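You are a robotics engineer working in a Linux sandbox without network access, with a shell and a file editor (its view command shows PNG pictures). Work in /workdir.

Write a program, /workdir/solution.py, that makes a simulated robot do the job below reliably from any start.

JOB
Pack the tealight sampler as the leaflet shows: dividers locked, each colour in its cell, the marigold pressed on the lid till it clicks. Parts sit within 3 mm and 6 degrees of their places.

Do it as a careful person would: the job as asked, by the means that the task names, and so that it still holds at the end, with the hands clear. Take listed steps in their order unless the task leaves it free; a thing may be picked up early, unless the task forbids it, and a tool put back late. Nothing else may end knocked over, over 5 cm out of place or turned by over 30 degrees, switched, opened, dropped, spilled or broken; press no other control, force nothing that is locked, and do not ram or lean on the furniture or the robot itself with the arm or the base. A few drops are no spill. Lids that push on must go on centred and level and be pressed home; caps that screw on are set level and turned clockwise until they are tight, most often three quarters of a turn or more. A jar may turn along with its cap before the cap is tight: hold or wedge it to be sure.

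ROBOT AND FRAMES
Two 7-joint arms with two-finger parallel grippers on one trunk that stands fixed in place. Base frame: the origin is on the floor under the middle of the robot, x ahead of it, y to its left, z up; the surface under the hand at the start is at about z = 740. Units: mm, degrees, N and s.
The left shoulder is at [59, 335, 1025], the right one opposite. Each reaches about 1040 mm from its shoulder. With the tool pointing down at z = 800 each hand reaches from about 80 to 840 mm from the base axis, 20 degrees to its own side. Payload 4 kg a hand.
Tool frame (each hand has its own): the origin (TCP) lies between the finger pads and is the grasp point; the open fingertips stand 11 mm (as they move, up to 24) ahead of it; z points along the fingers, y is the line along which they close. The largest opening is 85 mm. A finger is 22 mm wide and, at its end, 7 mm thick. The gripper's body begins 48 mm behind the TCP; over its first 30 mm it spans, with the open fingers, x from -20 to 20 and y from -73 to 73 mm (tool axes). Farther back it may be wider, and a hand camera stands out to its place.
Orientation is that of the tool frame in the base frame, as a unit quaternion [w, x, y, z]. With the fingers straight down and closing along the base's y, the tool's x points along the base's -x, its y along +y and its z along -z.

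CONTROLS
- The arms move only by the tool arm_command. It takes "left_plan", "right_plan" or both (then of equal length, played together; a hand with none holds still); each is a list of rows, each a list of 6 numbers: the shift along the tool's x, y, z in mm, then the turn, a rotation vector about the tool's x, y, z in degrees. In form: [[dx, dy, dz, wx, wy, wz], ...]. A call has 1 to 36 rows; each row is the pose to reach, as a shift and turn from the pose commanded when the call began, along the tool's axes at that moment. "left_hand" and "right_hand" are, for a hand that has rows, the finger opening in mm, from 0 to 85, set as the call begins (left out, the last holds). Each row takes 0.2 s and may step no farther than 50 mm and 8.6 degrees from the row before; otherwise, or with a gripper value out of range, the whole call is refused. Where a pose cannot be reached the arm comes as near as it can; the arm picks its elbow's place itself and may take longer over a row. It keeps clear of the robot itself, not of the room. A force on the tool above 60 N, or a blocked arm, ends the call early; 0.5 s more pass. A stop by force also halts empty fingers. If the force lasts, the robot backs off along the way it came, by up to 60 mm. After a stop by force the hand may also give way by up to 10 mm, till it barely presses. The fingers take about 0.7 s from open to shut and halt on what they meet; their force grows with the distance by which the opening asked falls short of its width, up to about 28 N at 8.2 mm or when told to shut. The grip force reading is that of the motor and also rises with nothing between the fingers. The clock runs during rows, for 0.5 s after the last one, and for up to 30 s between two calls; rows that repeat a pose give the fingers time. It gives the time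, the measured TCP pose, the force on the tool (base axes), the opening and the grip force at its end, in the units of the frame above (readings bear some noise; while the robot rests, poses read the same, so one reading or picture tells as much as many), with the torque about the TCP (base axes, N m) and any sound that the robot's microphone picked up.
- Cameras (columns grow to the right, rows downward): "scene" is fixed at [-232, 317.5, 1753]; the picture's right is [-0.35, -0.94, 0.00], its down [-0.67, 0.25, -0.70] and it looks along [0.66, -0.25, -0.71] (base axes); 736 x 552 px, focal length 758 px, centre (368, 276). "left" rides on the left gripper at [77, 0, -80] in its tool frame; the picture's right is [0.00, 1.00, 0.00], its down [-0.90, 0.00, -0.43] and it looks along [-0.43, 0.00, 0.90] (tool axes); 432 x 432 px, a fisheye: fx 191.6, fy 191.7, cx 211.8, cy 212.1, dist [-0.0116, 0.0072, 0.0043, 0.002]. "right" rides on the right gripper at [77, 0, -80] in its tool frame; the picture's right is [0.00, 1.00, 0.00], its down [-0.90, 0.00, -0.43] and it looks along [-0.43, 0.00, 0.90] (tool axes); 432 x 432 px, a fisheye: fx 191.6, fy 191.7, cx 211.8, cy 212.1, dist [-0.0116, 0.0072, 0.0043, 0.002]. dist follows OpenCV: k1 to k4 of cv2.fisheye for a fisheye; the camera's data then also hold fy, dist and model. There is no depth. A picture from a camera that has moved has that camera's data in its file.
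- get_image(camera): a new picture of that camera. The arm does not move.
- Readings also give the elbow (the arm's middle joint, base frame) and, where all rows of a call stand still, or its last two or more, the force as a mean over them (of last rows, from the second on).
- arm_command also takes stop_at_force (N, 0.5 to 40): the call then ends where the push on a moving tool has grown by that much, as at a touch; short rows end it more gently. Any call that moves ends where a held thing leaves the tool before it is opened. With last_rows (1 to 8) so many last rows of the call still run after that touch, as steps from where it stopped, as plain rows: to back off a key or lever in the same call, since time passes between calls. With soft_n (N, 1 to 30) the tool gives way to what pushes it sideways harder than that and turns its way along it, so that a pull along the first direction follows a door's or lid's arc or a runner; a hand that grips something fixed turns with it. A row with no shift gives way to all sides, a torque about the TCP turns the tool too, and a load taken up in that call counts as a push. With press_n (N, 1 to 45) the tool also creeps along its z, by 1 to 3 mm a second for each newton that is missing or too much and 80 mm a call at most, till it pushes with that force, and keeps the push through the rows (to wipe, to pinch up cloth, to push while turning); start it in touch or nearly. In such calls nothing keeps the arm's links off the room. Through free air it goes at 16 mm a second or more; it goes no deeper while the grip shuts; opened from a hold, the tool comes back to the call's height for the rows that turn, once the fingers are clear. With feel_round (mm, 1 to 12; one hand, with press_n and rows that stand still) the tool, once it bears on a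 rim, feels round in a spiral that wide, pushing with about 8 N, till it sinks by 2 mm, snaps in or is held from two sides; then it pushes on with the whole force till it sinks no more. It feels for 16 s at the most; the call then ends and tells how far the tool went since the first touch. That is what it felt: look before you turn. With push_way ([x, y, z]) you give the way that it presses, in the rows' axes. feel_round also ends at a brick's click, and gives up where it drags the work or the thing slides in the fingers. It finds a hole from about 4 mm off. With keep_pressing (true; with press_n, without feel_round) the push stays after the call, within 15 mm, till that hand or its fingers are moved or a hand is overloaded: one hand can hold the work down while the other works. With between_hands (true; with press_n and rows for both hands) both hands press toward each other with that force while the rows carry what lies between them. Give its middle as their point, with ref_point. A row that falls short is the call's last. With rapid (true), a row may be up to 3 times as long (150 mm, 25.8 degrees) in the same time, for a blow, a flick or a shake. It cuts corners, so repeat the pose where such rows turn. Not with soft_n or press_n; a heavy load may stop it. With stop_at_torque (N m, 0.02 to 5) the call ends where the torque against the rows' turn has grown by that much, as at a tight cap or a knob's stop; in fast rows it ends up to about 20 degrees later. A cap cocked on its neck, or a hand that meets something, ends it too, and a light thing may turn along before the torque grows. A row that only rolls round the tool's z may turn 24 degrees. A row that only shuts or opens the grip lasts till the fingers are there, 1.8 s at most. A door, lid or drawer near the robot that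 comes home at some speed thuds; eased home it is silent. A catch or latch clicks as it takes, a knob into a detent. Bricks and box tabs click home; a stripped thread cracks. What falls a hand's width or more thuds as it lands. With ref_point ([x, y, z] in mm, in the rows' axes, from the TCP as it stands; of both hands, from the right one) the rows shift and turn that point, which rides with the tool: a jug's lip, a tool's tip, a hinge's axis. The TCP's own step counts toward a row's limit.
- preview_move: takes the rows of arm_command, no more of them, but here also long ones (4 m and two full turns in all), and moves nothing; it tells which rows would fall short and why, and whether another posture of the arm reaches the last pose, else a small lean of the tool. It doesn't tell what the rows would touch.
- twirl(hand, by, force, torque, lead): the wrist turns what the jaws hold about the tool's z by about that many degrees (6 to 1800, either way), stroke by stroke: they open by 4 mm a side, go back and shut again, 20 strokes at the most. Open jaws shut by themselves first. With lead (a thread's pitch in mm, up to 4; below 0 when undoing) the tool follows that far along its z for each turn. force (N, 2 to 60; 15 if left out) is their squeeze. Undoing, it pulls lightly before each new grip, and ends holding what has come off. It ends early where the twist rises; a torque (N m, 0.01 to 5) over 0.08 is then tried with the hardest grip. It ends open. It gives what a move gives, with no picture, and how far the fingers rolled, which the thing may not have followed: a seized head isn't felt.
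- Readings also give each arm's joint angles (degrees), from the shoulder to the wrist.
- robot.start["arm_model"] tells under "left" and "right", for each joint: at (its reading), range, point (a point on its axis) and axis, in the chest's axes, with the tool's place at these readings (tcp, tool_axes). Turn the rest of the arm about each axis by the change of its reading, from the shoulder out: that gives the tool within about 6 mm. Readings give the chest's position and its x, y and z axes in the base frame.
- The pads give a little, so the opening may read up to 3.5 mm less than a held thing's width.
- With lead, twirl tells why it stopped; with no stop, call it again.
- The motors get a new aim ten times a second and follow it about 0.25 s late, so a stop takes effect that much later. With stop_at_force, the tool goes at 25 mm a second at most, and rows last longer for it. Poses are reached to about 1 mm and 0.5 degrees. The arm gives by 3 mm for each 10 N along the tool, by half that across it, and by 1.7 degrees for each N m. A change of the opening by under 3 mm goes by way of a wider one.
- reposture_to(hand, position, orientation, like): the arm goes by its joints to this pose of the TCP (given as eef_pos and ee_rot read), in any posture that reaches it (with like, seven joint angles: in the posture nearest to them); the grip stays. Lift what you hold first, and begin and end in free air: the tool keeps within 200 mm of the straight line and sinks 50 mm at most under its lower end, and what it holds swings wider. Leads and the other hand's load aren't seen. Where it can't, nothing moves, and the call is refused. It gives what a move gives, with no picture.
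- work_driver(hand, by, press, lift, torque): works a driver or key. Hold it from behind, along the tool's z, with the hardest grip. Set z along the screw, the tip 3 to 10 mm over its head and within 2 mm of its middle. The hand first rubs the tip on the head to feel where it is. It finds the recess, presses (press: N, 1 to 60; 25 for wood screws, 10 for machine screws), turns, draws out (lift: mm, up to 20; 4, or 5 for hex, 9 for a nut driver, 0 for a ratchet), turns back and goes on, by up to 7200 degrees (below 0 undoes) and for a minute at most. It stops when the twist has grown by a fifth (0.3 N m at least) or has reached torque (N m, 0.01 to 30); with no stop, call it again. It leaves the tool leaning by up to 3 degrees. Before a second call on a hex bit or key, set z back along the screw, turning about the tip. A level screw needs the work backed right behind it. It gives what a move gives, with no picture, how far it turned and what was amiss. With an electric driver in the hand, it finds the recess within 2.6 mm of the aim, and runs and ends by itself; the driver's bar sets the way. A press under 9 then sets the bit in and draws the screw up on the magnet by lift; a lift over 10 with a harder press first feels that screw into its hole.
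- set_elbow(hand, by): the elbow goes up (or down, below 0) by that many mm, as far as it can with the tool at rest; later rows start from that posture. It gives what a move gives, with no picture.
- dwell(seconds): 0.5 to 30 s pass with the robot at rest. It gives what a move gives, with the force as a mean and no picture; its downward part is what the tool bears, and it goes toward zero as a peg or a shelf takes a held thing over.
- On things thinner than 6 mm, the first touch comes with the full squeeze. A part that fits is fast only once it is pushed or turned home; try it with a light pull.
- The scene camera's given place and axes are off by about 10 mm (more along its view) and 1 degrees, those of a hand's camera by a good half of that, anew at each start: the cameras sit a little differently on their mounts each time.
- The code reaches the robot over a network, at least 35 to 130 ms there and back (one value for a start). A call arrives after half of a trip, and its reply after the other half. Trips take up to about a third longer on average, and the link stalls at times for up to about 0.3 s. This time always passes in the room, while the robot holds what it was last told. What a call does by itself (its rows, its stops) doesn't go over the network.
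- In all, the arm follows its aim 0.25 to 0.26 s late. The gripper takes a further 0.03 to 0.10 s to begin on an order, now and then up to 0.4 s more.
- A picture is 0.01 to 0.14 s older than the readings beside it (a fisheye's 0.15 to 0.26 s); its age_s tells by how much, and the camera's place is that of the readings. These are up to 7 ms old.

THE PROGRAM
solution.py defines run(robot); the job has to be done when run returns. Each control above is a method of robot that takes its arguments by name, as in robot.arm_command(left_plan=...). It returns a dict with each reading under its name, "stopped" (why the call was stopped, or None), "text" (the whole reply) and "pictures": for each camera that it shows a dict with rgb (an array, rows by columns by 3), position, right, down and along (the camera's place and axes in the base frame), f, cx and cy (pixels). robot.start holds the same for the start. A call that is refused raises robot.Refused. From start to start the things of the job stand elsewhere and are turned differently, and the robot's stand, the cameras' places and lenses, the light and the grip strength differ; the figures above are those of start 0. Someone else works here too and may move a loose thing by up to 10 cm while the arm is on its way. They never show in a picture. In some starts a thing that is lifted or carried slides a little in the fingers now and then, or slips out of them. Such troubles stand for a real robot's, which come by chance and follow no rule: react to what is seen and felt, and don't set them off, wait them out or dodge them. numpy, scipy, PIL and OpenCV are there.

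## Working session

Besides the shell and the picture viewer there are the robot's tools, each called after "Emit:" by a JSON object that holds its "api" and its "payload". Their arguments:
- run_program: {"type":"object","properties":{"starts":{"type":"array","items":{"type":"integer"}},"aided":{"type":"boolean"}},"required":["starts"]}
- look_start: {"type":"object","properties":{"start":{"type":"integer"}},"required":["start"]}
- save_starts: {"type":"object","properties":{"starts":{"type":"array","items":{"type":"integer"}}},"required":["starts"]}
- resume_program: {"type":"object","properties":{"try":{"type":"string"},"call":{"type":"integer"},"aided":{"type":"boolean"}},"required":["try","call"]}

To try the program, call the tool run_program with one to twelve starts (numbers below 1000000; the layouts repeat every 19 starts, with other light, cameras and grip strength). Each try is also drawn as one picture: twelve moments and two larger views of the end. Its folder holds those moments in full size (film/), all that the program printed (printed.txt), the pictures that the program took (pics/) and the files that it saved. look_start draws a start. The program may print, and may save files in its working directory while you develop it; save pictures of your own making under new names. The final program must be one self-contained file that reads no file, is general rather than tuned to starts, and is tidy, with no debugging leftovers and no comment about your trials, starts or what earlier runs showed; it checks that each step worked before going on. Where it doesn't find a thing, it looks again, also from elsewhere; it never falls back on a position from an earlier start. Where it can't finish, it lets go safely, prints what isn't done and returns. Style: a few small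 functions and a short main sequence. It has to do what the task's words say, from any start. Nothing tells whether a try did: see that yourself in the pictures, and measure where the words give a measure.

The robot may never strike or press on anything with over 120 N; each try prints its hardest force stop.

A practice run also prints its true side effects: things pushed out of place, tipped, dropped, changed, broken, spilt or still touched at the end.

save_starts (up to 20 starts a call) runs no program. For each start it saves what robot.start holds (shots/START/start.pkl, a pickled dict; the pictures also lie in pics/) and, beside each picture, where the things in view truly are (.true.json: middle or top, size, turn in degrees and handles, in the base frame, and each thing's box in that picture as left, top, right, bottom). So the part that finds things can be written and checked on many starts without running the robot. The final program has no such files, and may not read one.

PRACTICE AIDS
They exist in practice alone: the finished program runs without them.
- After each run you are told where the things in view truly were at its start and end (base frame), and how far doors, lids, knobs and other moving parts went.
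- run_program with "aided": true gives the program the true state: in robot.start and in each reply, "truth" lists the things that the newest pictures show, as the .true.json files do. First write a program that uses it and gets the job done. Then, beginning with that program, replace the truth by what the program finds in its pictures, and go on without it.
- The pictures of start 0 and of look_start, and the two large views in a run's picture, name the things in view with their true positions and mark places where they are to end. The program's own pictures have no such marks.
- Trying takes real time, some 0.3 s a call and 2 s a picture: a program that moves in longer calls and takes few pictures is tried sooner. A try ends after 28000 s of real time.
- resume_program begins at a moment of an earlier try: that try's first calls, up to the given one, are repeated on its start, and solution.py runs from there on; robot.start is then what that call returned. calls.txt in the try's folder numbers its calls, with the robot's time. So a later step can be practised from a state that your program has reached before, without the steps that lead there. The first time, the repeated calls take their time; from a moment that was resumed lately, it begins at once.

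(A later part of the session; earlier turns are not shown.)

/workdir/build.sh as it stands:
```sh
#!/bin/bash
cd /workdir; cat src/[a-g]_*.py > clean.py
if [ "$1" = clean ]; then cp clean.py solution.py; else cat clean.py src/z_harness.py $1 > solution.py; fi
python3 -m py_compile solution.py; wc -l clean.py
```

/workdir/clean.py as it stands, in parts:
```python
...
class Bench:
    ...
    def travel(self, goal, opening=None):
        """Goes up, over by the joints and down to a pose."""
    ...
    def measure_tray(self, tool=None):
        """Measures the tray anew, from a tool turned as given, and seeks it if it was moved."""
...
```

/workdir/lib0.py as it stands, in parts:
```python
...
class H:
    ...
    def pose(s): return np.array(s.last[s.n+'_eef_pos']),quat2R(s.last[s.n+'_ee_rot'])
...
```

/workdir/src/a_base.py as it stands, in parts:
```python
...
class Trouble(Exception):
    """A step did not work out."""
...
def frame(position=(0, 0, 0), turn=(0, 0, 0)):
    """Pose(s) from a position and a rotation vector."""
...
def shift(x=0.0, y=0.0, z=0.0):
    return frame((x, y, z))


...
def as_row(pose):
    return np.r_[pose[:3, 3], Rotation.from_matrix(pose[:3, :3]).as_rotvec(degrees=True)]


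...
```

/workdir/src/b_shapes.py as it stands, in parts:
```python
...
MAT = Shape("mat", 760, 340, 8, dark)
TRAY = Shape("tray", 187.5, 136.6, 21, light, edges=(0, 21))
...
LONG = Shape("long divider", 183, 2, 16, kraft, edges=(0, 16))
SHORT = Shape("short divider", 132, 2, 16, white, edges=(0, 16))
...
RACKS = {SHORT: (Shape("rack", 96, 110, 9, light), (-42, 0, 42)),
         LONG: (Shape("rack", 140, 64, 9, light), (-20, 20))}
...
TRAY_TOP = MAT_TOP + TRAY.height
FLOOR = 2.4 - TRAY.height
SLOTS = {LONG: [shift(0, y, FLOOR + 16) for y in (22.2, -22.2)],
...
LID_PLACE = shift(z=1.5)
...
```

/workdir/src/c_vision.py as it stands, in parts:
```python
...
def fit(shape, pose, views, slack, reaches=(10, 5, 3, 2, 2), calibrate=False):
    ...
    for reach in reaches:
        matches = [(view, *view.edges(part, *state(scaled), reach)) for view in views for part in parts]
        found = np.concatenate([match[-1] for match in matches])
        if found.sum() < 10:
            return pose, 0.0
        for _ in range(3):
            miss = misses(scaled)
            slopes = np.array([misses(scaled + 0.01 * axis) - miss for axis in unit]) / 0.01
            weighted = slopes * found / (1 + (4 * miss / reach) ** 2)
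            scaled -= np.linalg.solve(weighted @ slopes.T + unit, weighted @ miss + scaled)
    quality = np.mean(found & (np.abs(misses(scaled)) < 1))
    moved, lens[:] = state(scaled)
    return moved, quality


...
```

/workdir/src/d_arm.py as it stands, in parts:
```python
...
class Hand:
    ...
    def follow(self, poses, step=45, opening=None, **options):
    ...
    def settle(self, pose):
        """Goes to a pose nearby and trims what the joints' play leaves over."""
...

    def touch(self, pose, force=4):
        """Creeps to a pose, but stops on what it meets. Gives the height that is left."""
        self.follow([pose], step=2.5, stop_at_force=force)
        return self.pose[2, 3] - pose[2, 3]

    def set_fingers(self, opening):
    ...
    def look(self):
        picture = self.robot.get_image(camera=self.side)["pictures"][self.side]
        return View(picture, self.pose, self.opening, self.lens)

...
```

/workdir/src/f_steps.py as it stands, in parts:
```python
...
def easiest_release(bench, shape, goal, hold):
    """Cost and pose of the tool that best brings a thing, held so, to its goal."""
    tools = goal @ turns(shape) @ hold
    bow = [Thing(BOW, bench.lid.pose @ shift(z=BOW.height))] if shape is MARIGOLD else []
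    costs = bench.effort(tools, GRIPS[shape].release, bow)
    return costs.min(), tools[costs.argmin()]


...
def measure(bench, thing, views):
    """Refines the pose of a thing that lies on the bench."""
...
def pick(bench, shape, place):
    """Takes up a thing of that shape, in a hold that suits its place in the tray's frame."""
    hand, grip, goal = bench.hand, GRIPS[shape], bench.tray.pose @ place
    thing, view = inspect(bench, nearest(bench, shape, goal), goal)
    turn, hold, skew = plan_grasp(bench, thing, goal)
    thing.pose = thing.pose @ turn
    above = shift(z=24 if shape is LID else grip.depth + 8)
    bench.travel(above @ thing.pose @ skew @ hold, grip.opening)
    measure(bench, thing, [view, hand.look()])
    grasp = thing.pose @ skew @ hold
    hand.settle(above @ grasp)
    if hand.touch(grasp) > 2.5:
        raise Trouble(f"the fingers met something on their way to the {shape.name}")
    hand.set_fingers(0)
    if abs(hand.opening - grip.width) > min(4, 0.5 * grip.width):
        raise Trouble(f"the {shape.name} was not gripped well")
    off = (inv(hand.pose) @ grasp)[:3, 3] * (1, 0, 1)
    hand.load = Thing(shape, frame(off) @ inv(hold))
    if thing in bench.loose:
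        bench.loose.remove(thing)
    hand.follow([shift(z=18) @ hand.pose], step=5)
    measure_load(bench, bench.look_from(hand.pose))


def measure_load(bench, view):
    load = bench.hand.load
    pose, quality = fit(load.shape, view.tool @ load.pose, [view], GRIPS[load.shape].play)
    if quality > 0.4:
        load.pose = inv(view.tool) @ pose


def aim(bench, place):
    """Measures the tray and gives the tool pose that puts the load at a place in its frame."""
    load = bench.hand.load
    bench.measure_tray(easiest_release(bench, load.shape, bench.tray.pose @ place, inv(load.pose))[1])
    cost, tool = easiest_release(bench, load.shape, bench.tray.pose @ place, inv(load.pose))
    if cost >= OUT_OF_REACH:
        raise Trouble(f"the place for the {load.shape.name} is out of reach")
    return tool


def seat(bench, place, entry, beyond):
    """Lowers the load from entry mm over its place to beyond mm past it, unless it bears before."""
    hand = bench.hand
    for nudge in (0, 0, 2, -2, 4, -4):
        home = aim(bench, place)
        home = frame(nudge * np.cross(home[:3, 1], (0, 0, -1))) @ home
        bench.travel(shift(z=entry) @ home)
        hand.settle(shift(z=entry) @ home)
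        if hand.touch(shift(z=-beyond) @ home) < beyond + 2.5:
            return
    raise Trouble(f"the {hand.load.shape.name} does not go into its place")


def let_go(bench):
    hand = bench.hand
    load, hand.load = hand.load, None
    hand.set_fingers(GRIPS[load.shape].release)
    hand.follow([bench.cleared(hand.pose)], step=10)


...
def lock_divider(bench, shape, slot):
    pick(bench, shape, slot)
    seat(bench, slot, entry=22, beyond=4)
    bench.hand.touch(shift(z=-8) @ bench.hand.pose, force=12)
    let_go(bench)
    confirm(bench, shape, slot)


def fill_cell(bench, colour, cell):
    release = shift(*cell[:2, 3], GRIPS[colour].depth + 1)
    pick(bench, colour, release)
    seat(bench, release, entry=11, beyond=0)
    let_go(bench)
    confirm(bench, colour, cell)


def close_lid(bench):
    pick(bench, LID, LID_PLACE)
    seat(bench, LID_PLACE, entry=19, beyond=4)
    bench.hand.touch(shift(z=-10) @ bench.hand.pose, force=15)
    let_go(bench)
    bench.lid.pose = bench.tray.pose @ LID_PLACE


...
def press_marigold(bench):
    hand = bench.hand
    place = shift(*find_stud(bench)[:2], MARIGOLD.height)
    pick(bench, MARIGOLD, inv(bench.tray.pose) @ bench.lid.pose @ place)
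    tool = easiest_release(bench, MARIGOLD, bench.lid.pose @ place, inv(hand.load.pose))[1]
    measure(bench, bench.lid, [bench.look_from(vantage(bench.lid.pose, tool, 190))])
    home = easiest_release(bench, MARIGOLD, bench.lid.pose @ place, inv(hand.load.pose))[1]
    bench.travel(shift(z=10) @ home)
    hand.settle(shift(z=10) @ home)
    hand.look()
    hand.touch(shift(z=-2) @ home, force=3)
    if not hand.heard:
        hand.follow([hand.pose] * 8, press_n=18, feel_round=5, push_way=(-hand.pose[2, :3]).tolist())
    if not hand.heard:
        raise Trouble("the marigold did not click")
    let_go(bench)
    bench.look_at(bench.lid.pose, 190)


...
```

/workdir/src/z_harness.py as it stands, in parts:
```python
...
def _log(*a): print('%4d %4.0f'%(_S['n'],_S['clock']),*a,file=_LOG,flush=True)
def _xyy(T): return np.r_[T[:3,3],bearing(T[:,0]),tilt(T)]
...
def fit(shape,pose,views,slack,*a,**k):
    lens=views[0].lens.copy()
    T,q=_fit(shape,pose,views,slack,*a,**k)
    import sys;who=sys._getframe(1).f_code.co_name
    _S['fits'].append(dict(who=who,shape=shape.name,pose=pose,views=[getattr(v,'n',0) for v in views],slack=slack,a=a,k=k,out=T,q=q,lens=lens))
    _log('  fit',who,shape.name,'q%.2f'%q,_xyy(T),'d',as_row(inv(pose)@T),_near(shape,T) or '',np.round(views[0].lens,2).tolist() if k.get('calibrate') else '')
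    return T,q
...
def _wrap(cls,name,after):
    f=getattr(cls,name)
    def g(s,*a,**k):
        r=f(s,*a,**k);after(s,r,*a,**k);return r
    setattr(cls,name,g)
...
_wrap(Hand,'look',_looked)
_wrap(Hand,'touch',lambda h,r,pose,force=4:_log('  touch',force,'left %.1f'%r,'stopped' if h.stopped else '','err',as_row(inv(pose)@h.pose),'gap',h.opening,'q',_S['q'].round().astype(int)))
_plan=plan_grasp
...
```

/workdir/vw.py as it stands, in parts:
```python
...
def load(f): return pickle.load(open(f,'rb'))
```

View /workdir/v/a.png

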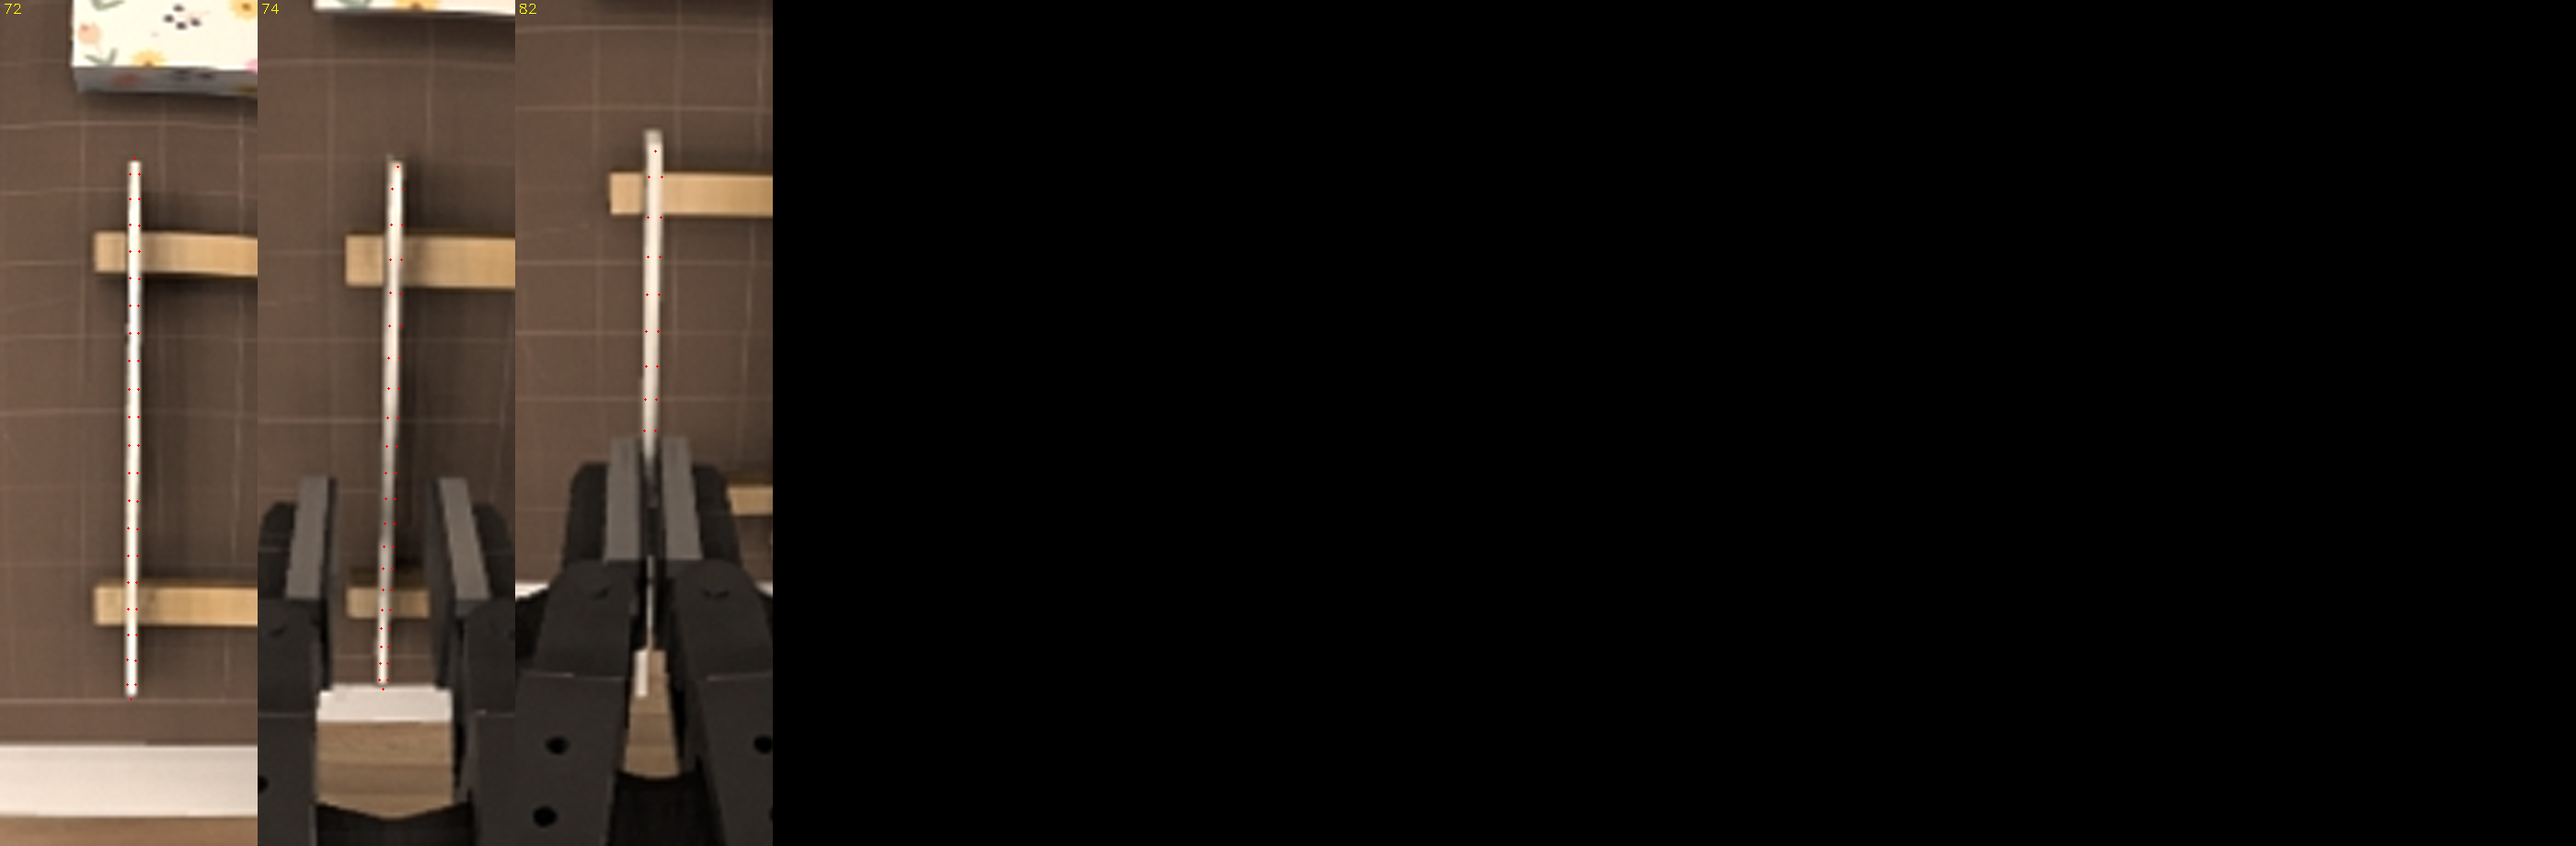

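```bash
cd /workdir/src; python3 - <<'EOF'
s=open('c_vision.py').read()
s=s.replace("(1 + (4 * miss / reach) ** 2)","(1 + (miss / max(reach / 4, 1)) ** 2)")
open('c_vision.py','w').write(s)
s=open('b_shapes.py').read()
s=s.replace('183, 2, 16','182.4, 2, 16').replace('132, 2, 16','131.4, 2, 16').replace('136.6, 21, light, edges=(0, 21)','136.6, 20.7, light, edges=(0, 20.7)').replace("FLOOR = 2.4 - TRAY.height","FLOOR = -18.0")
open('b_shapes.py','w').write(s)
s=open('d_arm.py').read()
s=s.replace('''    def touch(self, pose, force=4):
        """Creeps to a pose, but stops on what it meets. Gives the height that is left."""
        self.follow([pose], step=2.5, stop_at_force=force)
        return self.pose[2, 3] - pose[2, 3]
''','''    def touch(self, pose, beyond=0, force=4, via=()):
        """Creeps down to a pose or beyond it, but stops on what it meets. Gives the height left."""
        self.follow([*via, shift(z=-beyond) @ pose], step=2.5, stop_at_force=force)
        return self.pose[2, 3] - pose[2, 3]
''')
open('d_arm.py','w').write(s)
s=open('f_steps.py').read()
old=s[s.index("def seat("):s.index("def let_go")]
new='''def seat(bench, place, entry, sway, press):
    """Lowers the load to its place from entry mm above, swaying lengthwise as it goes in."""
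    hand = bench.hand
    for nudge in (0, 0, 2.5, -2.5, 5, -5):
        home = aim(bench, place)
        along = np.cross(home[:3, 1], (0, 0, -1))
        home = frame(nudge * along) @ home
        bench.travel(shift(z=entry) @ home)
        hand.settle(shift(z=entry) @ home)
        wiggle = [frame((-1) ** k * sway * along) @ shift(z=entry - 1 - 0.8 * k) @ home for k in range(8)]
        left = hand.touch(home, 4 if press else 0, via=[*wiggle, shift(z=entry - 8) @ home] if sway else ())
        if press and left < 7:
            left = hand.touch(home, 8, press)
        if left < 2.5:
            return
    raise Trouble(f"the {hand.load.shape.name} does not go into its place")


'''
s=s.replace(old,new)
s=s.replace('''    seat(bench, slot, entry=22, beyond=4)
    bench.hand.touch(shift(z=-8) @ bench.hand.pose, force=12)
''','''    seat(bench, slot, entry=21.5, sway=1.8, press=12)
''').replace("seat(bench, release, entry=11, beyond=0)","seat(bench, release, entry=11, sway=0, press=0)")
s=s.replace('''    seat(bench, LID_PLACE, entry=19, beyond=4)
    bench.hand.touch(shift(z=-10) @ bench.hand.pose, force=15)
''','''    seat(bench, LID_PLACE, entry=18, sway=0, press=15)
''').replace("hand.touch(shift(z=-2) @ home, force=3)","hand.touch(home, 2, force=3)")
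s=s.replace('''    measure(bench, thing, [view, hand.look()])
''','''    if shape not in RACKS:
        measure(bench, thing, [view, hand.look()])
''')
s=s.replace('''    bench.measure_tray(easiest_release(bench, load.shape, bench.tray.pose @ place, inv(load.pose))[1])
''','''    view = bench.measure_tray(easiest_release(bench, load.shape, bench.tray.pose @ place, inv(load.pose))[1])
    measure_load(bench, view)
''').replace('''    bench.measure_tray(easiest''','''XX''')
s=s.replace('''    load = bench.hand.load
    view = bench.measure_tray(easiest_release(bench, load.shape, bench.tray.pose @ place, inv(load.pose))[1])
    measure_load(bench, view)
''','''    load = bench.hand.load
    if load.shape is not LID:
        view = bench.measure_tray(easiest_release(bench, load.shape, bench.tray.pose @ place, inv(load.pose))[1])
        measure_load(bench, view)
''')
open('f_steps.py','w').write(s)
s=open('z_harness.py').read()
old=s[s.index("_wrap(Hand,'touch'"):s.index("_plan=")]
s=s.replace(old,'''_wrap(Hand,'touch',lambda h,r,pose,beyond=0,force=4,via=():_log('  touch',force,'left %.1f'%r,'stopped' if h.stopped else '','err',as_row(inv(pose)@h.pose),'gap',h.opening,'q',_S['q'].round().astype(int)[2:]))
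''')
s=s.replace("""_log('  fit',who,shape.name,'q%.2f'%q,_xyy(T),'d',as_row(inv(pose)@T),""","""_log('  fit',who,shape.name[:5],'q%.2f'%q,_xyy(T).round().astype(int),'d',as_row(inv(pose)@T)[np.array(slack)>0],""")
open('z_harness.py','w').write(s)
EOF
cd ..; ./build.sh
```

```text
908 clean.py
```

Emit:
{"api": "run_program", "payload": {"starts": [4,11], "aided": true}}

```text
start 4: the program ran to its end; ended at 200 s after 88 calls; force stops 0; side effects: none; picture: runs/016_start4/film.png
truly, at the start (base frame, mm): sampler tray middle [550.0, -429.0, 758.0], turned -94.0 degrees; long divider middle [384.0, -400.0, 760.0], turned -90.0 degrees; long divider middle [424.0, -400.0, 760.0], turned -90.0 degrees; short divider middle [419.0, -573.0, 760.0], turned 0.0 degrees; short divider middle [419.0, -615.0, 760.0], turned 0.0 degrees; short divider middle [419.0, -657.0, 760.0], turned 0.0 degrees; rose tealight middle [603.0, -236.0, 756.0], turned -56.0 degrees; lavender tealight middle [686.0, -108.0, 754.0], turned 30.0 degrees; mint tealight middle [447.0, -13.0, 756.0], turned 115.0 degrees; rose tealight middle [325.0, -133.0, 755.0], turned -179.0 degrees; lavender tealight middle [506.0, -93.0, 756.0], turned 105.0 degrees; mint tealight middle [324.0, -202.0, 755.0], turned 46.0 degrees; mint tealight middle [621.0, -154.0, 756.0], turned -161.0 degrees; lavender tealight middle [515.0, 1.0, 754.0], turned -67.0 degrees; rose tealight middle [349.0, -16.0, 756.0], turned 114.0 degrees; mint tealight middle [323.0, -347.0, 755.0], turned 4.0 degrees
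truly, at the end (base frame, mm): sampler tray middle [550.0, -428.0, 758.0], turned -94.0 degrees; long divider middle [528.0, -427.0, 759.0], turned -94.0 degrees; long divider middle [417.0, -399.0, 758.0], turned -90.0 degrees; short divider middle [419.0, -573.0, 760.0], turned 0.0 degrees; short divider middle [419.0, -615.0, 760.0], turned 0.0 degrees; short divider middle [419.0, -657.0, 760.0], turned 0.0 degrees; rose tealight middle [603.0, -236.0, 756.0], turned -56.0 degrees; lavender tealight middle [687.0, -108.0, 754.0], turned 30.0 degrees; mint tealight middle [447.0, -13.0, 756.0], turned 115.0 degrees; rose tealight middle [324.0, -133.0, 755.0], turned -179.0 degrees; lavender tealight middle [506.0, -93.0, 756.0], turned 105.0 degrees; mint tealight middle [324.0, -202.0, 755.0], turned 46.0 degrees; mint tealight middle [621.0, -154.0, 756.0], turned -161.0 degrees; lavender tealight middle [515.0, 1.0, 754.0], turned -67.0 degrees; rose tealight middle [349.0, -16.0, 756.0], turned 114.0 degrees; mint tealight middle [323.0, -347.0, 755.0], turned 4.0 degrees
Trouble: the long divider left the fingers
Trouble: no long divider is in sight
Trouble: no long divider is in sight
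Trouble: no long divider is in sight
Not done: no long divider is in sight

start 11: the program ran to its end; ended at 446 s after 269 calls; force stops 0; side effects: none; picture: runs/016_start11/film.png
truly, at the start (base frame, mm): sampler tray middle [733.0, -53.0, 758.0], turned -27.0 degrees; long divider middle [590.0, -188.0, 760.0], turned -45.0 degrees; long divider middle [618.0, -160.0, 760.0], turned -45.0 degrees; short divider middle [737.0, -286.0, 760.0], turned 45.0 degrees; short divider middle [767.0, -315.0, 760.0], turned 45.0 degrees; short divider middle [796.0, -345.0, 760.0], turned 45.0 degrees; rose tealight middle [475.0, 16.0, 756.0], turned 16.0 degrees; lavender tealight middle [398.0, 183.0, 754.0], turned 117.0 degrees; mint tealight middle [559.0, 153.0, 756.0], turned -37.0 degrees; rose tealight middle [668.0, 128.0, 756.0], turned 143.0 degrees; lavender tealight middle [605.0, 64.0, 756.0], turned 88.0 degrees; mint tealight middle [549.0, -238.0, 754.0], turned 107.0 degrees; mint tealight middle [393.0, 65.0, 756.0], turned 143.0 degrees; lavender tealight middle [601.0, -288.0, 754.0], turned 106.0 degrees; rose tealight middle [626.0, 213.0, 753.0], turned -106.0 degrees; mint tealight middle [421.0, -91.0, 756.0], turned 167.0 degrees
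truly, at the end (base frame, mm): sampler tray middle [738.0, -54.0, 758.0], turned -27.0 degrees; long divider middle [749.0, -34.0, 759.0], turned -27.0 degrees; long divider middle [729.0, -74.0, 759.0], turned -27.0 degrees; short divider middle [739.0, -54.0, 759.0], turned 63.0 degrees; short divider middle [778.0, -74.0, 759.0], turned 63.0 degrees; short divider middle [699.0, -34.0, 759.0], turned 63.0 degrees; rose tealight middle [658.0, -63.0, 759.0], turned 20.0 degrees; lavender tealight middle [397.0, 183.0, 754.0], turned 118.0 degrees; mint tealight middle [559.0, 153.0, 756.0], turned -37.0 degrees; rose tealight middle [781.0, -124.0, 759.0], turned 148.0 degrees; lavender tealight middle [605.0, 64.0, 756.0], turned 88.0 degrees; mint tealight middle [548.0, -238.0, 754.0], turned 107.0 degrees; mint tealight middle [393.0, 65.0, 756.0], turned 143.0 degrees; lavender tealight middle [601.0, -288.0, 754.0], turned 106.0 degrees; rose tealight middle [685.0, 251.0, 749.0], turned -114.0 degrees; mint tealight middle [421.0, -91.0, 756.0], turned 167.0 degrees
Trouble: the rose tealight was not gripped well
Trouble: no rose tealight is in sight
Trouble: no rose tealight is in sight
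Trouble: no rose tealight is in sight
Not done: no rose tealight is in sight
```

```bash
cd /workdir && wc -l src/*.py && cat build.sh && cat src/a_base.py src/b_shapes.py
```

```text
   67 src/a_base.py
  105 src/b_shapes.py
  151 src/c_vision.py
  142 src/d_arm.py
  185 src/e_bench.py
  258 src/f_steps.py
   64 src/z_harness.py
  972 total
#!/bin/bash
cd /workdir; cat src/[a-g]_*.py > clean.py
if [ "$1" = clean ]; then cp clean.py solution.py; else cat clean.py src/z_harness.py $1 > solution.py; fi
python3 -m py_compile solution.py; wc -l clean.py
"""Packs the tealight sampler with the right arm, finding all things with its hand camera.

Poses are 4x4 matrices in the base frame (mm, degrees). A thing's pose is that of the middle of
its top face, with x along its length and z up.
"""
from dataclasses import dataclass
from typing import Callable

import cv2
import numpy as np
from numpy.linalg import inv, norm
from scipy import ndimage
from scipy.spatial.transform import Rotation

TABLE_TOP, MAT_TOP = 740.0, 748.0


class Trouble(Exception):
    """A step did not work out."""


# ---------------------------------------------------------------- poses

def frame(position=(0, 0, 0), turn=(0, 0, 0)):
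    """Pose(s) from a position and a rotation vector."""
    position, turn = np.broadcast_arrays(np.asarray(position, float), np.asarray(turn, float))
    pose = np.tile(np.eye(4), position.shape[:-1] + (1, 1))
    pose[..., :3, :3] = Rotation.from_rotvec(turn.copy(), degrees=True).as_matrix()
    pose[..., :3, 3] = position
    return pose


def shift(x=0.0, y=0.0, z=0.0):
    return frame((x, y, z))


def spin(angle):
    return frame(turn=np.multiply.outer(angle, (0, 0, 1)))


def pitch(angle):
    return frame(turn=np.multiply.outer(angle, (0, 1, 0)))


def apply(pose, points):
    return points @ np.swapaxes(pose[..., :3, :3], -1, -2) + pose[..., None, :3, 3]


def as_row(pose):
    return np.r_[pose[:3, 3], Rotation.from_matrix(pose[:3, :3]).as_rotvec(degrees=True)]


def bearing(vector):
    return np.degrees(np.arctan2(vector[..., 1], vector[..., 0]))


def tilt(pose):
    return np.degrees(np.arccos(min(pose[2, 2], 1.0)))


def apart(a, b):
    return norm(a[:2, 3] - b[:2, 3])


def level(pose, height=None):
    return shift(*pose[:2, 3], pose[2, 3] if height is None else height) @ spin(bearing(pose[:, 0]))


# ---------------------------------------------------------------- the things of the job

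def light(rgb):
    return rgb.mean(-1) / 255


def dark(rgb):
    return -light(rgb)


def white(rgb):
    return rgb[..., 2] / 255


def kraft(rgb):
    return (rgb[..., 0] - rgb[..., 2]) / 160


def hue(angle, floor=0.0):
    """A tone that grows with the strength of one hue, whatever the exposure."""
    axes = spin(angle)[:2, :2]

    def tone(rgb):
        colour = np.log((rgb[..., ::2] + 10) / (rgb[..., 1:2] + 10)) @ axes
        return np.clip(colour[..., 0] - 1.3 * np.abs(colour[..., 1]) - floor, 0, 0.4)
    return tone


@dataclass(frozen=True)
class Shape:
    """An upright box or disc whose tone is higher than that around it."""
    name: str
    length: float
    width: float
    height: float
    tone: Callable
    disc: bool = False
    edges: tuple = (0,)  # depths under the top face at which a side that faces the camera shows edges

    def outline(self):
        """Points round the top face and their outward normals."""
        if self.disc:
            normals = spin(np.arange(0, 360, 7.5))[:, :3, 0]
            return normals * self.length / 2, normals
        half = np.array([self.length, self.width, 0]) / 2
        normals = np.repeat([[0, 1, 0], [1, 0, 0], [0, -1, 0], [-1, 0, 0]], 20, axis=0)
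        along = np.tile(np.linspace(-1, 1, 20), 4)[:, None] * np.abs(normals[:, [1, 0, 2]])
        return normals * half + along * np.maximum(half - 4, 0), normals

    def outside(self, points):
        """How far points, given in the thing's own frame, lie beyond its outline."""
        if self.disc:
            return np.hypot(points[..., 0], points[..., 1]) - self.length / 2
        return np.maximum(np.abs(points[..., 0]) - self.length / 2,
                          np.abs(points[..., 1]) - self.width / 2)


MAT = Shape("mat", 760, 340, 8, dark)
TRAY = Shape("tray", 187.5, 136.6, 20.7, light, edges=(0, 20.7))
LID = Shape("lid", 193.6, 142.6, 15, light, edges=(0, 15))
RIBBON = Shape("ribbon", 193.6, 12, 0, hue(56))
LONG = Shape("long divider", 182.4, 2, 16, kraft, edges=(0, 16))
SHORT = Shape("short divider", 131.4, 2, 16, white, edges=(0, 16))
ROSE = Shape("rose tealight", 38, 38, 15, hue(10), disc=True, edges=(15,))
LAVENDER = Shape("lavender tealight", 38, 38, 15, hue(56), disc=True, edges=(15,))
MINT = Shape("mint tealight", 38, 38, 15, hue(-138), disc=True, edges=(15,))
MARIGOLD = Shape("marigold", 41, 41, 7, hue(-70, 0.3), disc=True)

BOW = Shape("bow", 70, 22, 18, light)
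TEALIGHTS = (ROSE, LAVENDER, MINT)
RACKS = {SHORT: (Shape("rack", 96, 110, 9, light), (-42, 0, 42)),
         LONG: (Shape("rack", 140, 64, 9, light), (-20, 20))}

# Places of the things' top faces in the tray's frame, as the leaflet shows them.
TRAY_TOP = MAT_TOP + TRAY.height
FLOOR = -18.0
SLOTS = {LONG: [shift(0, y, FLOOR + 16) for y in (22.2, -22.2)],
         SHORT: [shift(x, 0, FLOOR + 16) @ spin(90) for x in (0, -45.3, 45.3)]}
PATTERN = ((ROSE, LAVENDER, MINT, ROSE),
           (LAVENDER, MINT, MINT, LAVENDER),
           (ROSE, MINT, LAVENDER, ROSE))
CELLS = [(colour, shift(x, y, FLOOR + 15)) for y, row in zip((44.8, 0, -44.8), PATTERN)
         for x, colour in zip((-69, -22.7, 22.7, 69), row)]
LID_PLACE = shift(z=1.5)
STUD = np.array([62.0, 38.5, 0.0])


@dataclass(eq=False)
class Thing:
    shape: Shape
    pose: np.ndarray

    def outside(self, points):
        return self.shape.outside(apply(inv(self.pose), points))

    def distance(self, points):
        """How far points lie beside the thing or above it."""
        local = apply(inv(self.pose), points)
        return np.maximum(self.shape.outside(local), local[..., 2])

    def corners(self):
        top = self.shape.outline()[0]
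        return apply(self.pose, np.vstack([top, top - (0, 0, self.shape.height)]))
```

```bash
cd /workdir && cat src/c_vision.py src/d_arm.py
```

```text
# ---------------------------------------------------------------- pictures

CAMERA = np.array([77.0, 0.0, -80.0])
LENS_SLACK = np.array([6, 6, 6, 1, 1, 1, 1.0])


def fingertip(opening):
    """How far the fingertips stand ahead of the TCP."""
    return np.interp(opening, (0, 20, 38, 60, 85), (23.9, 24.3, 22.8, 18.9, 11.1))


class View:
    """A picture of the hand camera. lens corrects its place, its axes and its focal length."""

    def __init__(self, picture, tool, opening, lens):
        self.picture, self.tool, self.opening, self.lens = picture, tool, opening, lens
        self.eye = (tool @ shift(*CAMERA))[:3, 3]
        self.axes = np.array([picture["right"], picture["down"], picture["along"]], float)
        self.rgb = picture["rgb"].astype(np.float32)

    def project(self, points, lens=None):
        lens, pic = self.lens if lens is None else lens, self.picture
        ray = ((points - self.eye) @ self.axes.T - lens[:3]) @ frame(turn=lens[3:6])[:3, :3]
        aside = np.hypot(ray[..., 0], ray[..., 1]) + 1e-9
        angle = np.arctan2(aside, ray[..., 2])
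        radius = angle * np.polyval(np.r_[pic["dist"][::-1], 1], angle ** 2) * (1 + lens[6] / 100)
        return ray[..., :2] * (radius / aside)[..., None] * (pic["f"], pic["fy"]) + (pic["cx"], pic["cy"])

    def sees(self, points):
        """Which points are in the picture and not behind the gripper."""
        eye = CAMERA + self.lens[:3] @ self.axes @ self.tool[:3, :3]
        ray = apply(inv(self.tool), points) - eye
        seen = norm(self.project(points) - (self.picture["cx"], self.picture["cy"]), axis=-1) < 205
        for face in (13, -13):
            share = (face - eye[0]) / np.minimum(ray[..., 0], -1e-6)
            y, z = eye[1] + share * ray[..., 1], eye[2] + share * ray[..., 2]
            beside = (np.abs(y) > self.opening / 2 - 2) & (z < fingertip(self.opening) + 3)
            seen &= (share > 1) | ~(beside | (z < -36))
        return seen

    def sample(self, pixels):
        pixels = pixels.astype(np.float32)
        rgb = cv2.remap(self.rgb, pixels[..., 0], pixels[..., 1], cv2.INTER_CUBIC)
        return np.maximum(rgb, 0)

    def edges(self, shape, pose, lens, reach):
        """Outline points that should show, and the edge found across each, within reach px."""
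        points, normals = shape.outline()
        facing = ((apply(inv(pose), self.eye[None]) - points) * normals).sum(1) > 0
        layers = points - np.multiply.outer(shape.edges, facing[:, None] * (0, 0, 1))
        keep = self.sees(apply(pose, layers[0]))
        points, normals = layers[0, keep], normals[keep]
        if not keep.any():
            return points, np.zeros((0, 2)), np.zeros((0, 2)), np.zeros(0, bool)
        pixels = self.project(apply(pose, layers[:, keep]), lens)
        along = self.project(apply(pose, points + np.cross((0, 0, 1), normals)), lens) - pixels[0]
        across = along[:, ::-1] * (-1, 1) / norm(along, axis=1, keepdims=True)
        steps = np.arange(-reach - 1, reach + 1.01, 0.125)
        profile = np.mean([shape.tone(self.sample(layer[:, None] + across[:, None] * steps[:, None]))
                           for layer in pixels], axis=0)
        drop = -8 * ndimage.gaussian_filter1d(profile, 5, axis=1, order=1, mode="nearest")[:, 8:-8]
        best = (drop * (1 - 0.5 * (steps[8:-8] / reach) ** 2)).argmax(1)
        return points, pixels[0] + across * steps[8 + best, None], across, drop.max(1) > 0.02


def fit(shape, pose, views, slack, reaches=(10, 5, 3, 2, 2), calibrate=False):
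    """Lays a shape's outline on the edges in the views.

    slack tells how far the pose may be off, along and about its own axes.
    Gives the pose and the share of the outline that met an edge.
    """
    sigma, lens = np.r_[slack, LENS_SLACK * calibrate], views[0].lens
    parts = (shape, RIBBON) if shape is LID else (shape,)

    def state(scaled):
        change = np.zeros(13)
        change[sigma > 0] = scaled * sigma[sigma > 0]
        return pose @ frame(change[:3], change[3:6]), lens + change[6:]

    def misses(scaled):
        moved, corrected = state(scaled)
        return np.concatenate([((view.project(apply(moved, points), corrected) - pixels) * across).sum(1)
                               for view, points, pixels, across, _ in matches])

    scaled = np.zeros(np.count_nonzero(sigma))
    unit = np.eye(len(scaled))
    for reach in reaches:
        matches = [(view, *view.edges(part, *state(scaled), reach)) for view in views for part in parts]
        found = np.concatenate([match[-1] for match in matches])
        if found.sum() < 10:
            return pose, 0.0
        for _ in range(3):
            miss = misses(scaled)
            slopes = np.array([misses(scaled + 0.01 * axis) - miss for axis in unit]) / 0.01
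            weighted = slopes * found / (1 + (miss / max(reach / 4, 1)) ** 2)
            scaled -= np.linalg.solve(weighted @ slopes.T + unit, weighted @ miss + scaled)
    quality = np.mean(found & (np.abs(misses(scaled)) < 1))
    moved, lens[:] = state(scaled)
    return moved, quality


def plan_view(views, grid, tone):
    """The tone at each point of a level grid, blended from the views that see it best."""
    total, weights = np.zeros(grid.shape[:2]), np.zeros(grid.shape[:2])
    for view in views:
        seen = ndimage.uniform_filter(view.sees(grid).astype(float), 9, mode="nearest")
        weight = np.maximum(2 * seen - 1, 0) ** 2 * (300 / norm(grid - view.eye, axis=-1)) ** 8
        total += weight * tone(view.sample(view.project(grid)))
        weights += weight
    seen = weights > 1e-9
    values = total / np.maximum(weights, 1e-9)
    return np.where(seen, values, np.median(values[seen]) if seen.any() else 0).astype(np.float32)


def stencil(shape, yaw, step, rows):
    """Weights that compare a shape, or parallel rows of it, with a band round it."""
    count = int((np.hypot(shape.length, shape.width + np.ptp(rows)) / 2 + 20) / step)
    points = level_grid(np.eye(4), count * step, step) @ spin(yaw)[:3, :3]
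    outside = np.min([shape.outside(points - (0, row, 0)) for row in rows], axis=0) / step
    inner = np.clip(0.5 - outside, 0, 1) * (outside > -12)
    band = np.clip(2.5 - np.abs(outside - 3), 0, 1)
    return (inner / inner.sum() - band / band.sum()).astype(np.float32)


def level_grid(middle, reach, step):
    steps = np.arange(-reach, reach + step / 2, step)
    return middle[:3, 3] + np.stack(np.broadcast_arrays(steps[:, None], steps[None], 0), -1)


def search(shape, views, middle, reach, allowed=None, count=1, rows=(0,)):
    """The best level matches of a shape round a place, as (contrast, pose), best first."""
    step = max(2, shape.width / 40, min(reach, shape.length) / 60)
    grid = level_grid(middle, reach + shape.length / 2, step)
    tone = plan_view(views, grid, shape.tone)
    yaws = [0] if shape.disc else np.arange(0, 180, 3)
    best, best_yaw = np.full(tone.shape, -1.0), np.zeros(tone.shape)
    for yaw in yaws:
        score = cv2.filter2D(tone, -1, stencil(shape, yaw, step, rows), borderType=cv2.BORDER_REPLICATE)
        best_yaw[score > best] = yaw
        best = np.maximum(best, score)
    best[norm(grid - middle[:3, 3], axis=-1) > reach] = -1
    if allowed:
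        best[~allowed(grid)] = -1
    matches = []
    for _ in range(count):
        peak = np.unravel_index(best.argmax(), best.shape)
        matches.append((best[peak], shift(*grid[peak]) @ spin(best_yaw[peak])))
        best[norm(grid - grid[peak], axis=-1) < 30] = -1
    return matches


# ---------------------------------------------------------------- the arm

SHOULDER = np.array([60.0, -330.0, 1025.0])
UPPER_ARM, FOREARM, WRIST_TO_TCP = 421.0, 314.5, 309.5
NEAREST, FARTHEST = 255.0, 728.0
OUT_OF_REACH = 1000.0


def pointing_down(heading, lean=0.0):
    """A tool whose camera side faces the heading and whose fingers lean that way by lean."""
    return spin(heading) @ pitch(-lean) @ frame(turn=(180, 0, 0))


def wrist(pose):
    return pose[..., :3, 3] - WRIST_TO_TCP * pose[..., :3, 2] - SHOULDER


def joints(pose):
    """The six angles that bring the tool to a pose with the elbow straight up."""
    reach = wrist(pose)
    span = np.clip(norm(reach, axis=-1), 150, UPPER_ARM + FOREARM - 0.01)
    elbow = np.degrees(np.arccos((span ** 2 - UPPER_ARM ** 2 - FOREARM ** 2) / (2 * UPPER_ARM * FOREARM)))
    lift = np.degrees(np.arccos(reach[..., 2] / norm(reach, axis=-1))
                      - np.arccos((span ** 2 + UPPER_ARM ** 2 - FOREARM ** 2) / (2 * UPPER_ARM * span)))
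    rest = pitch(-lift - elbow) @ spin(-bearing(reach)) @ pose @ spin(180)
    bend = np.degrees(np.arccos(np.clip(rest[..., 2, 2], -1, 1)))
    roll = bearing(rest[..., 2, :2] * (-1, 1))
    return np.stack([bearing(reach), lift, elbow, bearing(rest[..., 2]), bend, roll], -1)


def tool_pose(angles):
    pan, lift, elbow, twist, bend, roll = angles.T
    return (shift(*SHOULDER) @ spin(pan) @ pitch(lift) @ shift(z=UPPER_ARM) @ pitch(elbow) @ shift(z=FOREARM)
            @ spin(twist) @ pitch(bend) @ spin(roll - 180) @ shift(z=WRIST_TO_TCP))


def strain(pose):
    """Nought for an easy pose, growing towards the arm's limits, OUT_OF_REACH or more past them."""
    span = norm(wrist(pose), axis=-1)
    twist, bend, roll = np.moveaxis(np.abs(joints(pose)[..., 3:]), -1, 0)
    used = np.array([1 + (span - FARTHEST) / 40, 1 + (NEAREST - span) / 50, (32 - bend) / 20,
                     (bend - 95) / 18, (twist - 60) / 80, (roll - 70) / 75]).clip(0)
    return (used ** 2 + OUT_OF_REACH * (used > 1.001)).sum(0)


def within_reach(poses):
    """The poses, shifted on the level until the wrist can get there."""
    reach = wrist(poses)
    out = norm(reach[..., :2], axis=-1)
    limits = [np.sqrt(np.maximum(span ** 2 - reach[..., 2] ** 2, 1)) for span in (NEAREST, FARTHEST)]
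    return frame(reach * (1, 1, 0) * (np.clip(out, *limits) / out - 1)[..., None]) @ poses


def hand_points(opening):
    """Points on the hand's skin, in the tool frame."""
    tip, half = fingertip(opening), opening / 2
    rings = np.array([(11, half, tip), (11, half + 7, tip), (11, half + 9, tip - 12), (11, half + 12, tip - 25),
                      (14, half + 30, tip - 45), (20, half + 31, -48), (38, 40, -78), (42, 42, -160), (45, 45, -300)])
    camera = [CAMERA + (x, y, z) for x in (-20, 22) for y in (-22, 22) for z in (-20, 18)]
    return np.vstack([rings * (x, y, 1) for x in (-1, 0, 1) for y in (-1, 1)] + camera)


def in_steps(poses, step):
    """A path through the poses, from the second on, in steps that one row may take."""
    path = []
    for start, end in zip(poses, poses[1:]):
        row = as_row(inv(start) @ end)
        count = int(max(norm(row[:3]) / step, norm(row[3:]) / 8)) + 1
        path += [start @ frame(row[:3] * k / count, row[3:] * k / count) for k in range(1, count + 1)]
    return path


class Hand:
    """One hand. load is the thing it holds, with its pose in the tool frame."""

    def __init__(self, robot, side):
        self.robot, self.side, self.lens, self.load = robot, side, np.zeros(7), None
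        self.note(robot.start)

    def note(self, reply):
        turn = Rotation.from_quat(np.roll(reply[self.side + "_ee_rot"], -1)).as_rotvec(degrees=True)
        self.pose, self.opening = frame(reply[self.side + "_eef_pos"], turn), reply[self.side + "_finger_gap"]
        self.stopped, self.heard = reply.get("stopped"), reply.get("heard") or ""

    def follow(self, poses, step=45, opening=None, **options):
        path = in_steps([self.pose, *poses], step)
        if opening is not None:
            options[self.side + "_hand"] = float(opening)
        for first in range(0, len(path), 36):
            options[self.side + "_plan"] = [as_row(inv(self.pose) @ pose).tolist() for pose in path[first:first + 36]]
            self.note(self.robot.arm_command(**options))
            if self.load and self.opening < 0.5 * GRIPS[self.load.shape].width:
                shape, self.load = self.load.shape, None
                raise Trouble(f"the {shape.name} left the fingers")
            if self.stopped:
                break

    def settle(self, pose):
        """Goes to a pose nearby and trims what the joints' play leaves over."""
        self.follow([pose, pose], step=10)
        for _ in range(2):
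            error = as_row(inv(self.pose) @ pose)
            if norm(error[:3]) < 0.5 and norm(error[3:]) < 0.25:
                break
            self.follow([self.pose @ frame(0.6 * error[:3], 0.6 * error[3:])] * 2)

    def touch(self, pose, beyond=0, force=4, via=()):
        """Creeps down to a pose or beyond it, but stops on what it meets. Gives the height left."""
        self.follow([*via, shift(z=-beyond) @ pose], step=2.5, stop_at_force=force)
        return self.pose[2, 3] - pose[2, 3]

    def set_fingers(self, opening):
        self.follow([self.pose] * 2, opening=opening)

    def reposture(self, pose):
        pan, lift, elbow, twist, bend, roll = joints(pose).tolist()
        self.note(self.robot.reposture_to(
            hand=self.side, position=pose[:3, 3].tolist(), like=[pan, lift, 0, elbow, -twist, bend, -roll],
            orientation=np.roll(Rotation.from_matrix(pose[:3, :3]).as_quat(), 1).tolist()))

    def look(self):
        picture = self.robot.get_image(camera=self.side)["pictures"][self.side]
        return View(picture, self.pose, self.opening, self.lens)

    def points(self):
        return np.vstack([hand_points(self.opening)] + ([self.load.corners()] if self.load else []))


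def park_left_arm(robot):
    """Swings the left hand round its shoulder, away from the bench."""
    hand = Hand(robot, "left")
    start, shoulder = hand.pose, SHOULDER * (1, -1, 1)
    arm = start[:3, 3] - shoulder
    shares = np.linspace(0, 1, 21)[1:]
    radii = np.interp(shares, (0, 0.4), (norm(arm[:2]), 340))
    heights = np.interp(shares, (0, 0.3), (arm[2], 50))
    path = [shift(*shoulder) @ spin(bearing(arm) + share * (70 - bearing(arm))) @ shift(radius, 0, height)
            @ spin(-bearing(arm)) @ shift(*-start[:3, 3]) @ start
            for share, radius, height in zip(shares, radii, heights)]
    hand.follow(path)
```

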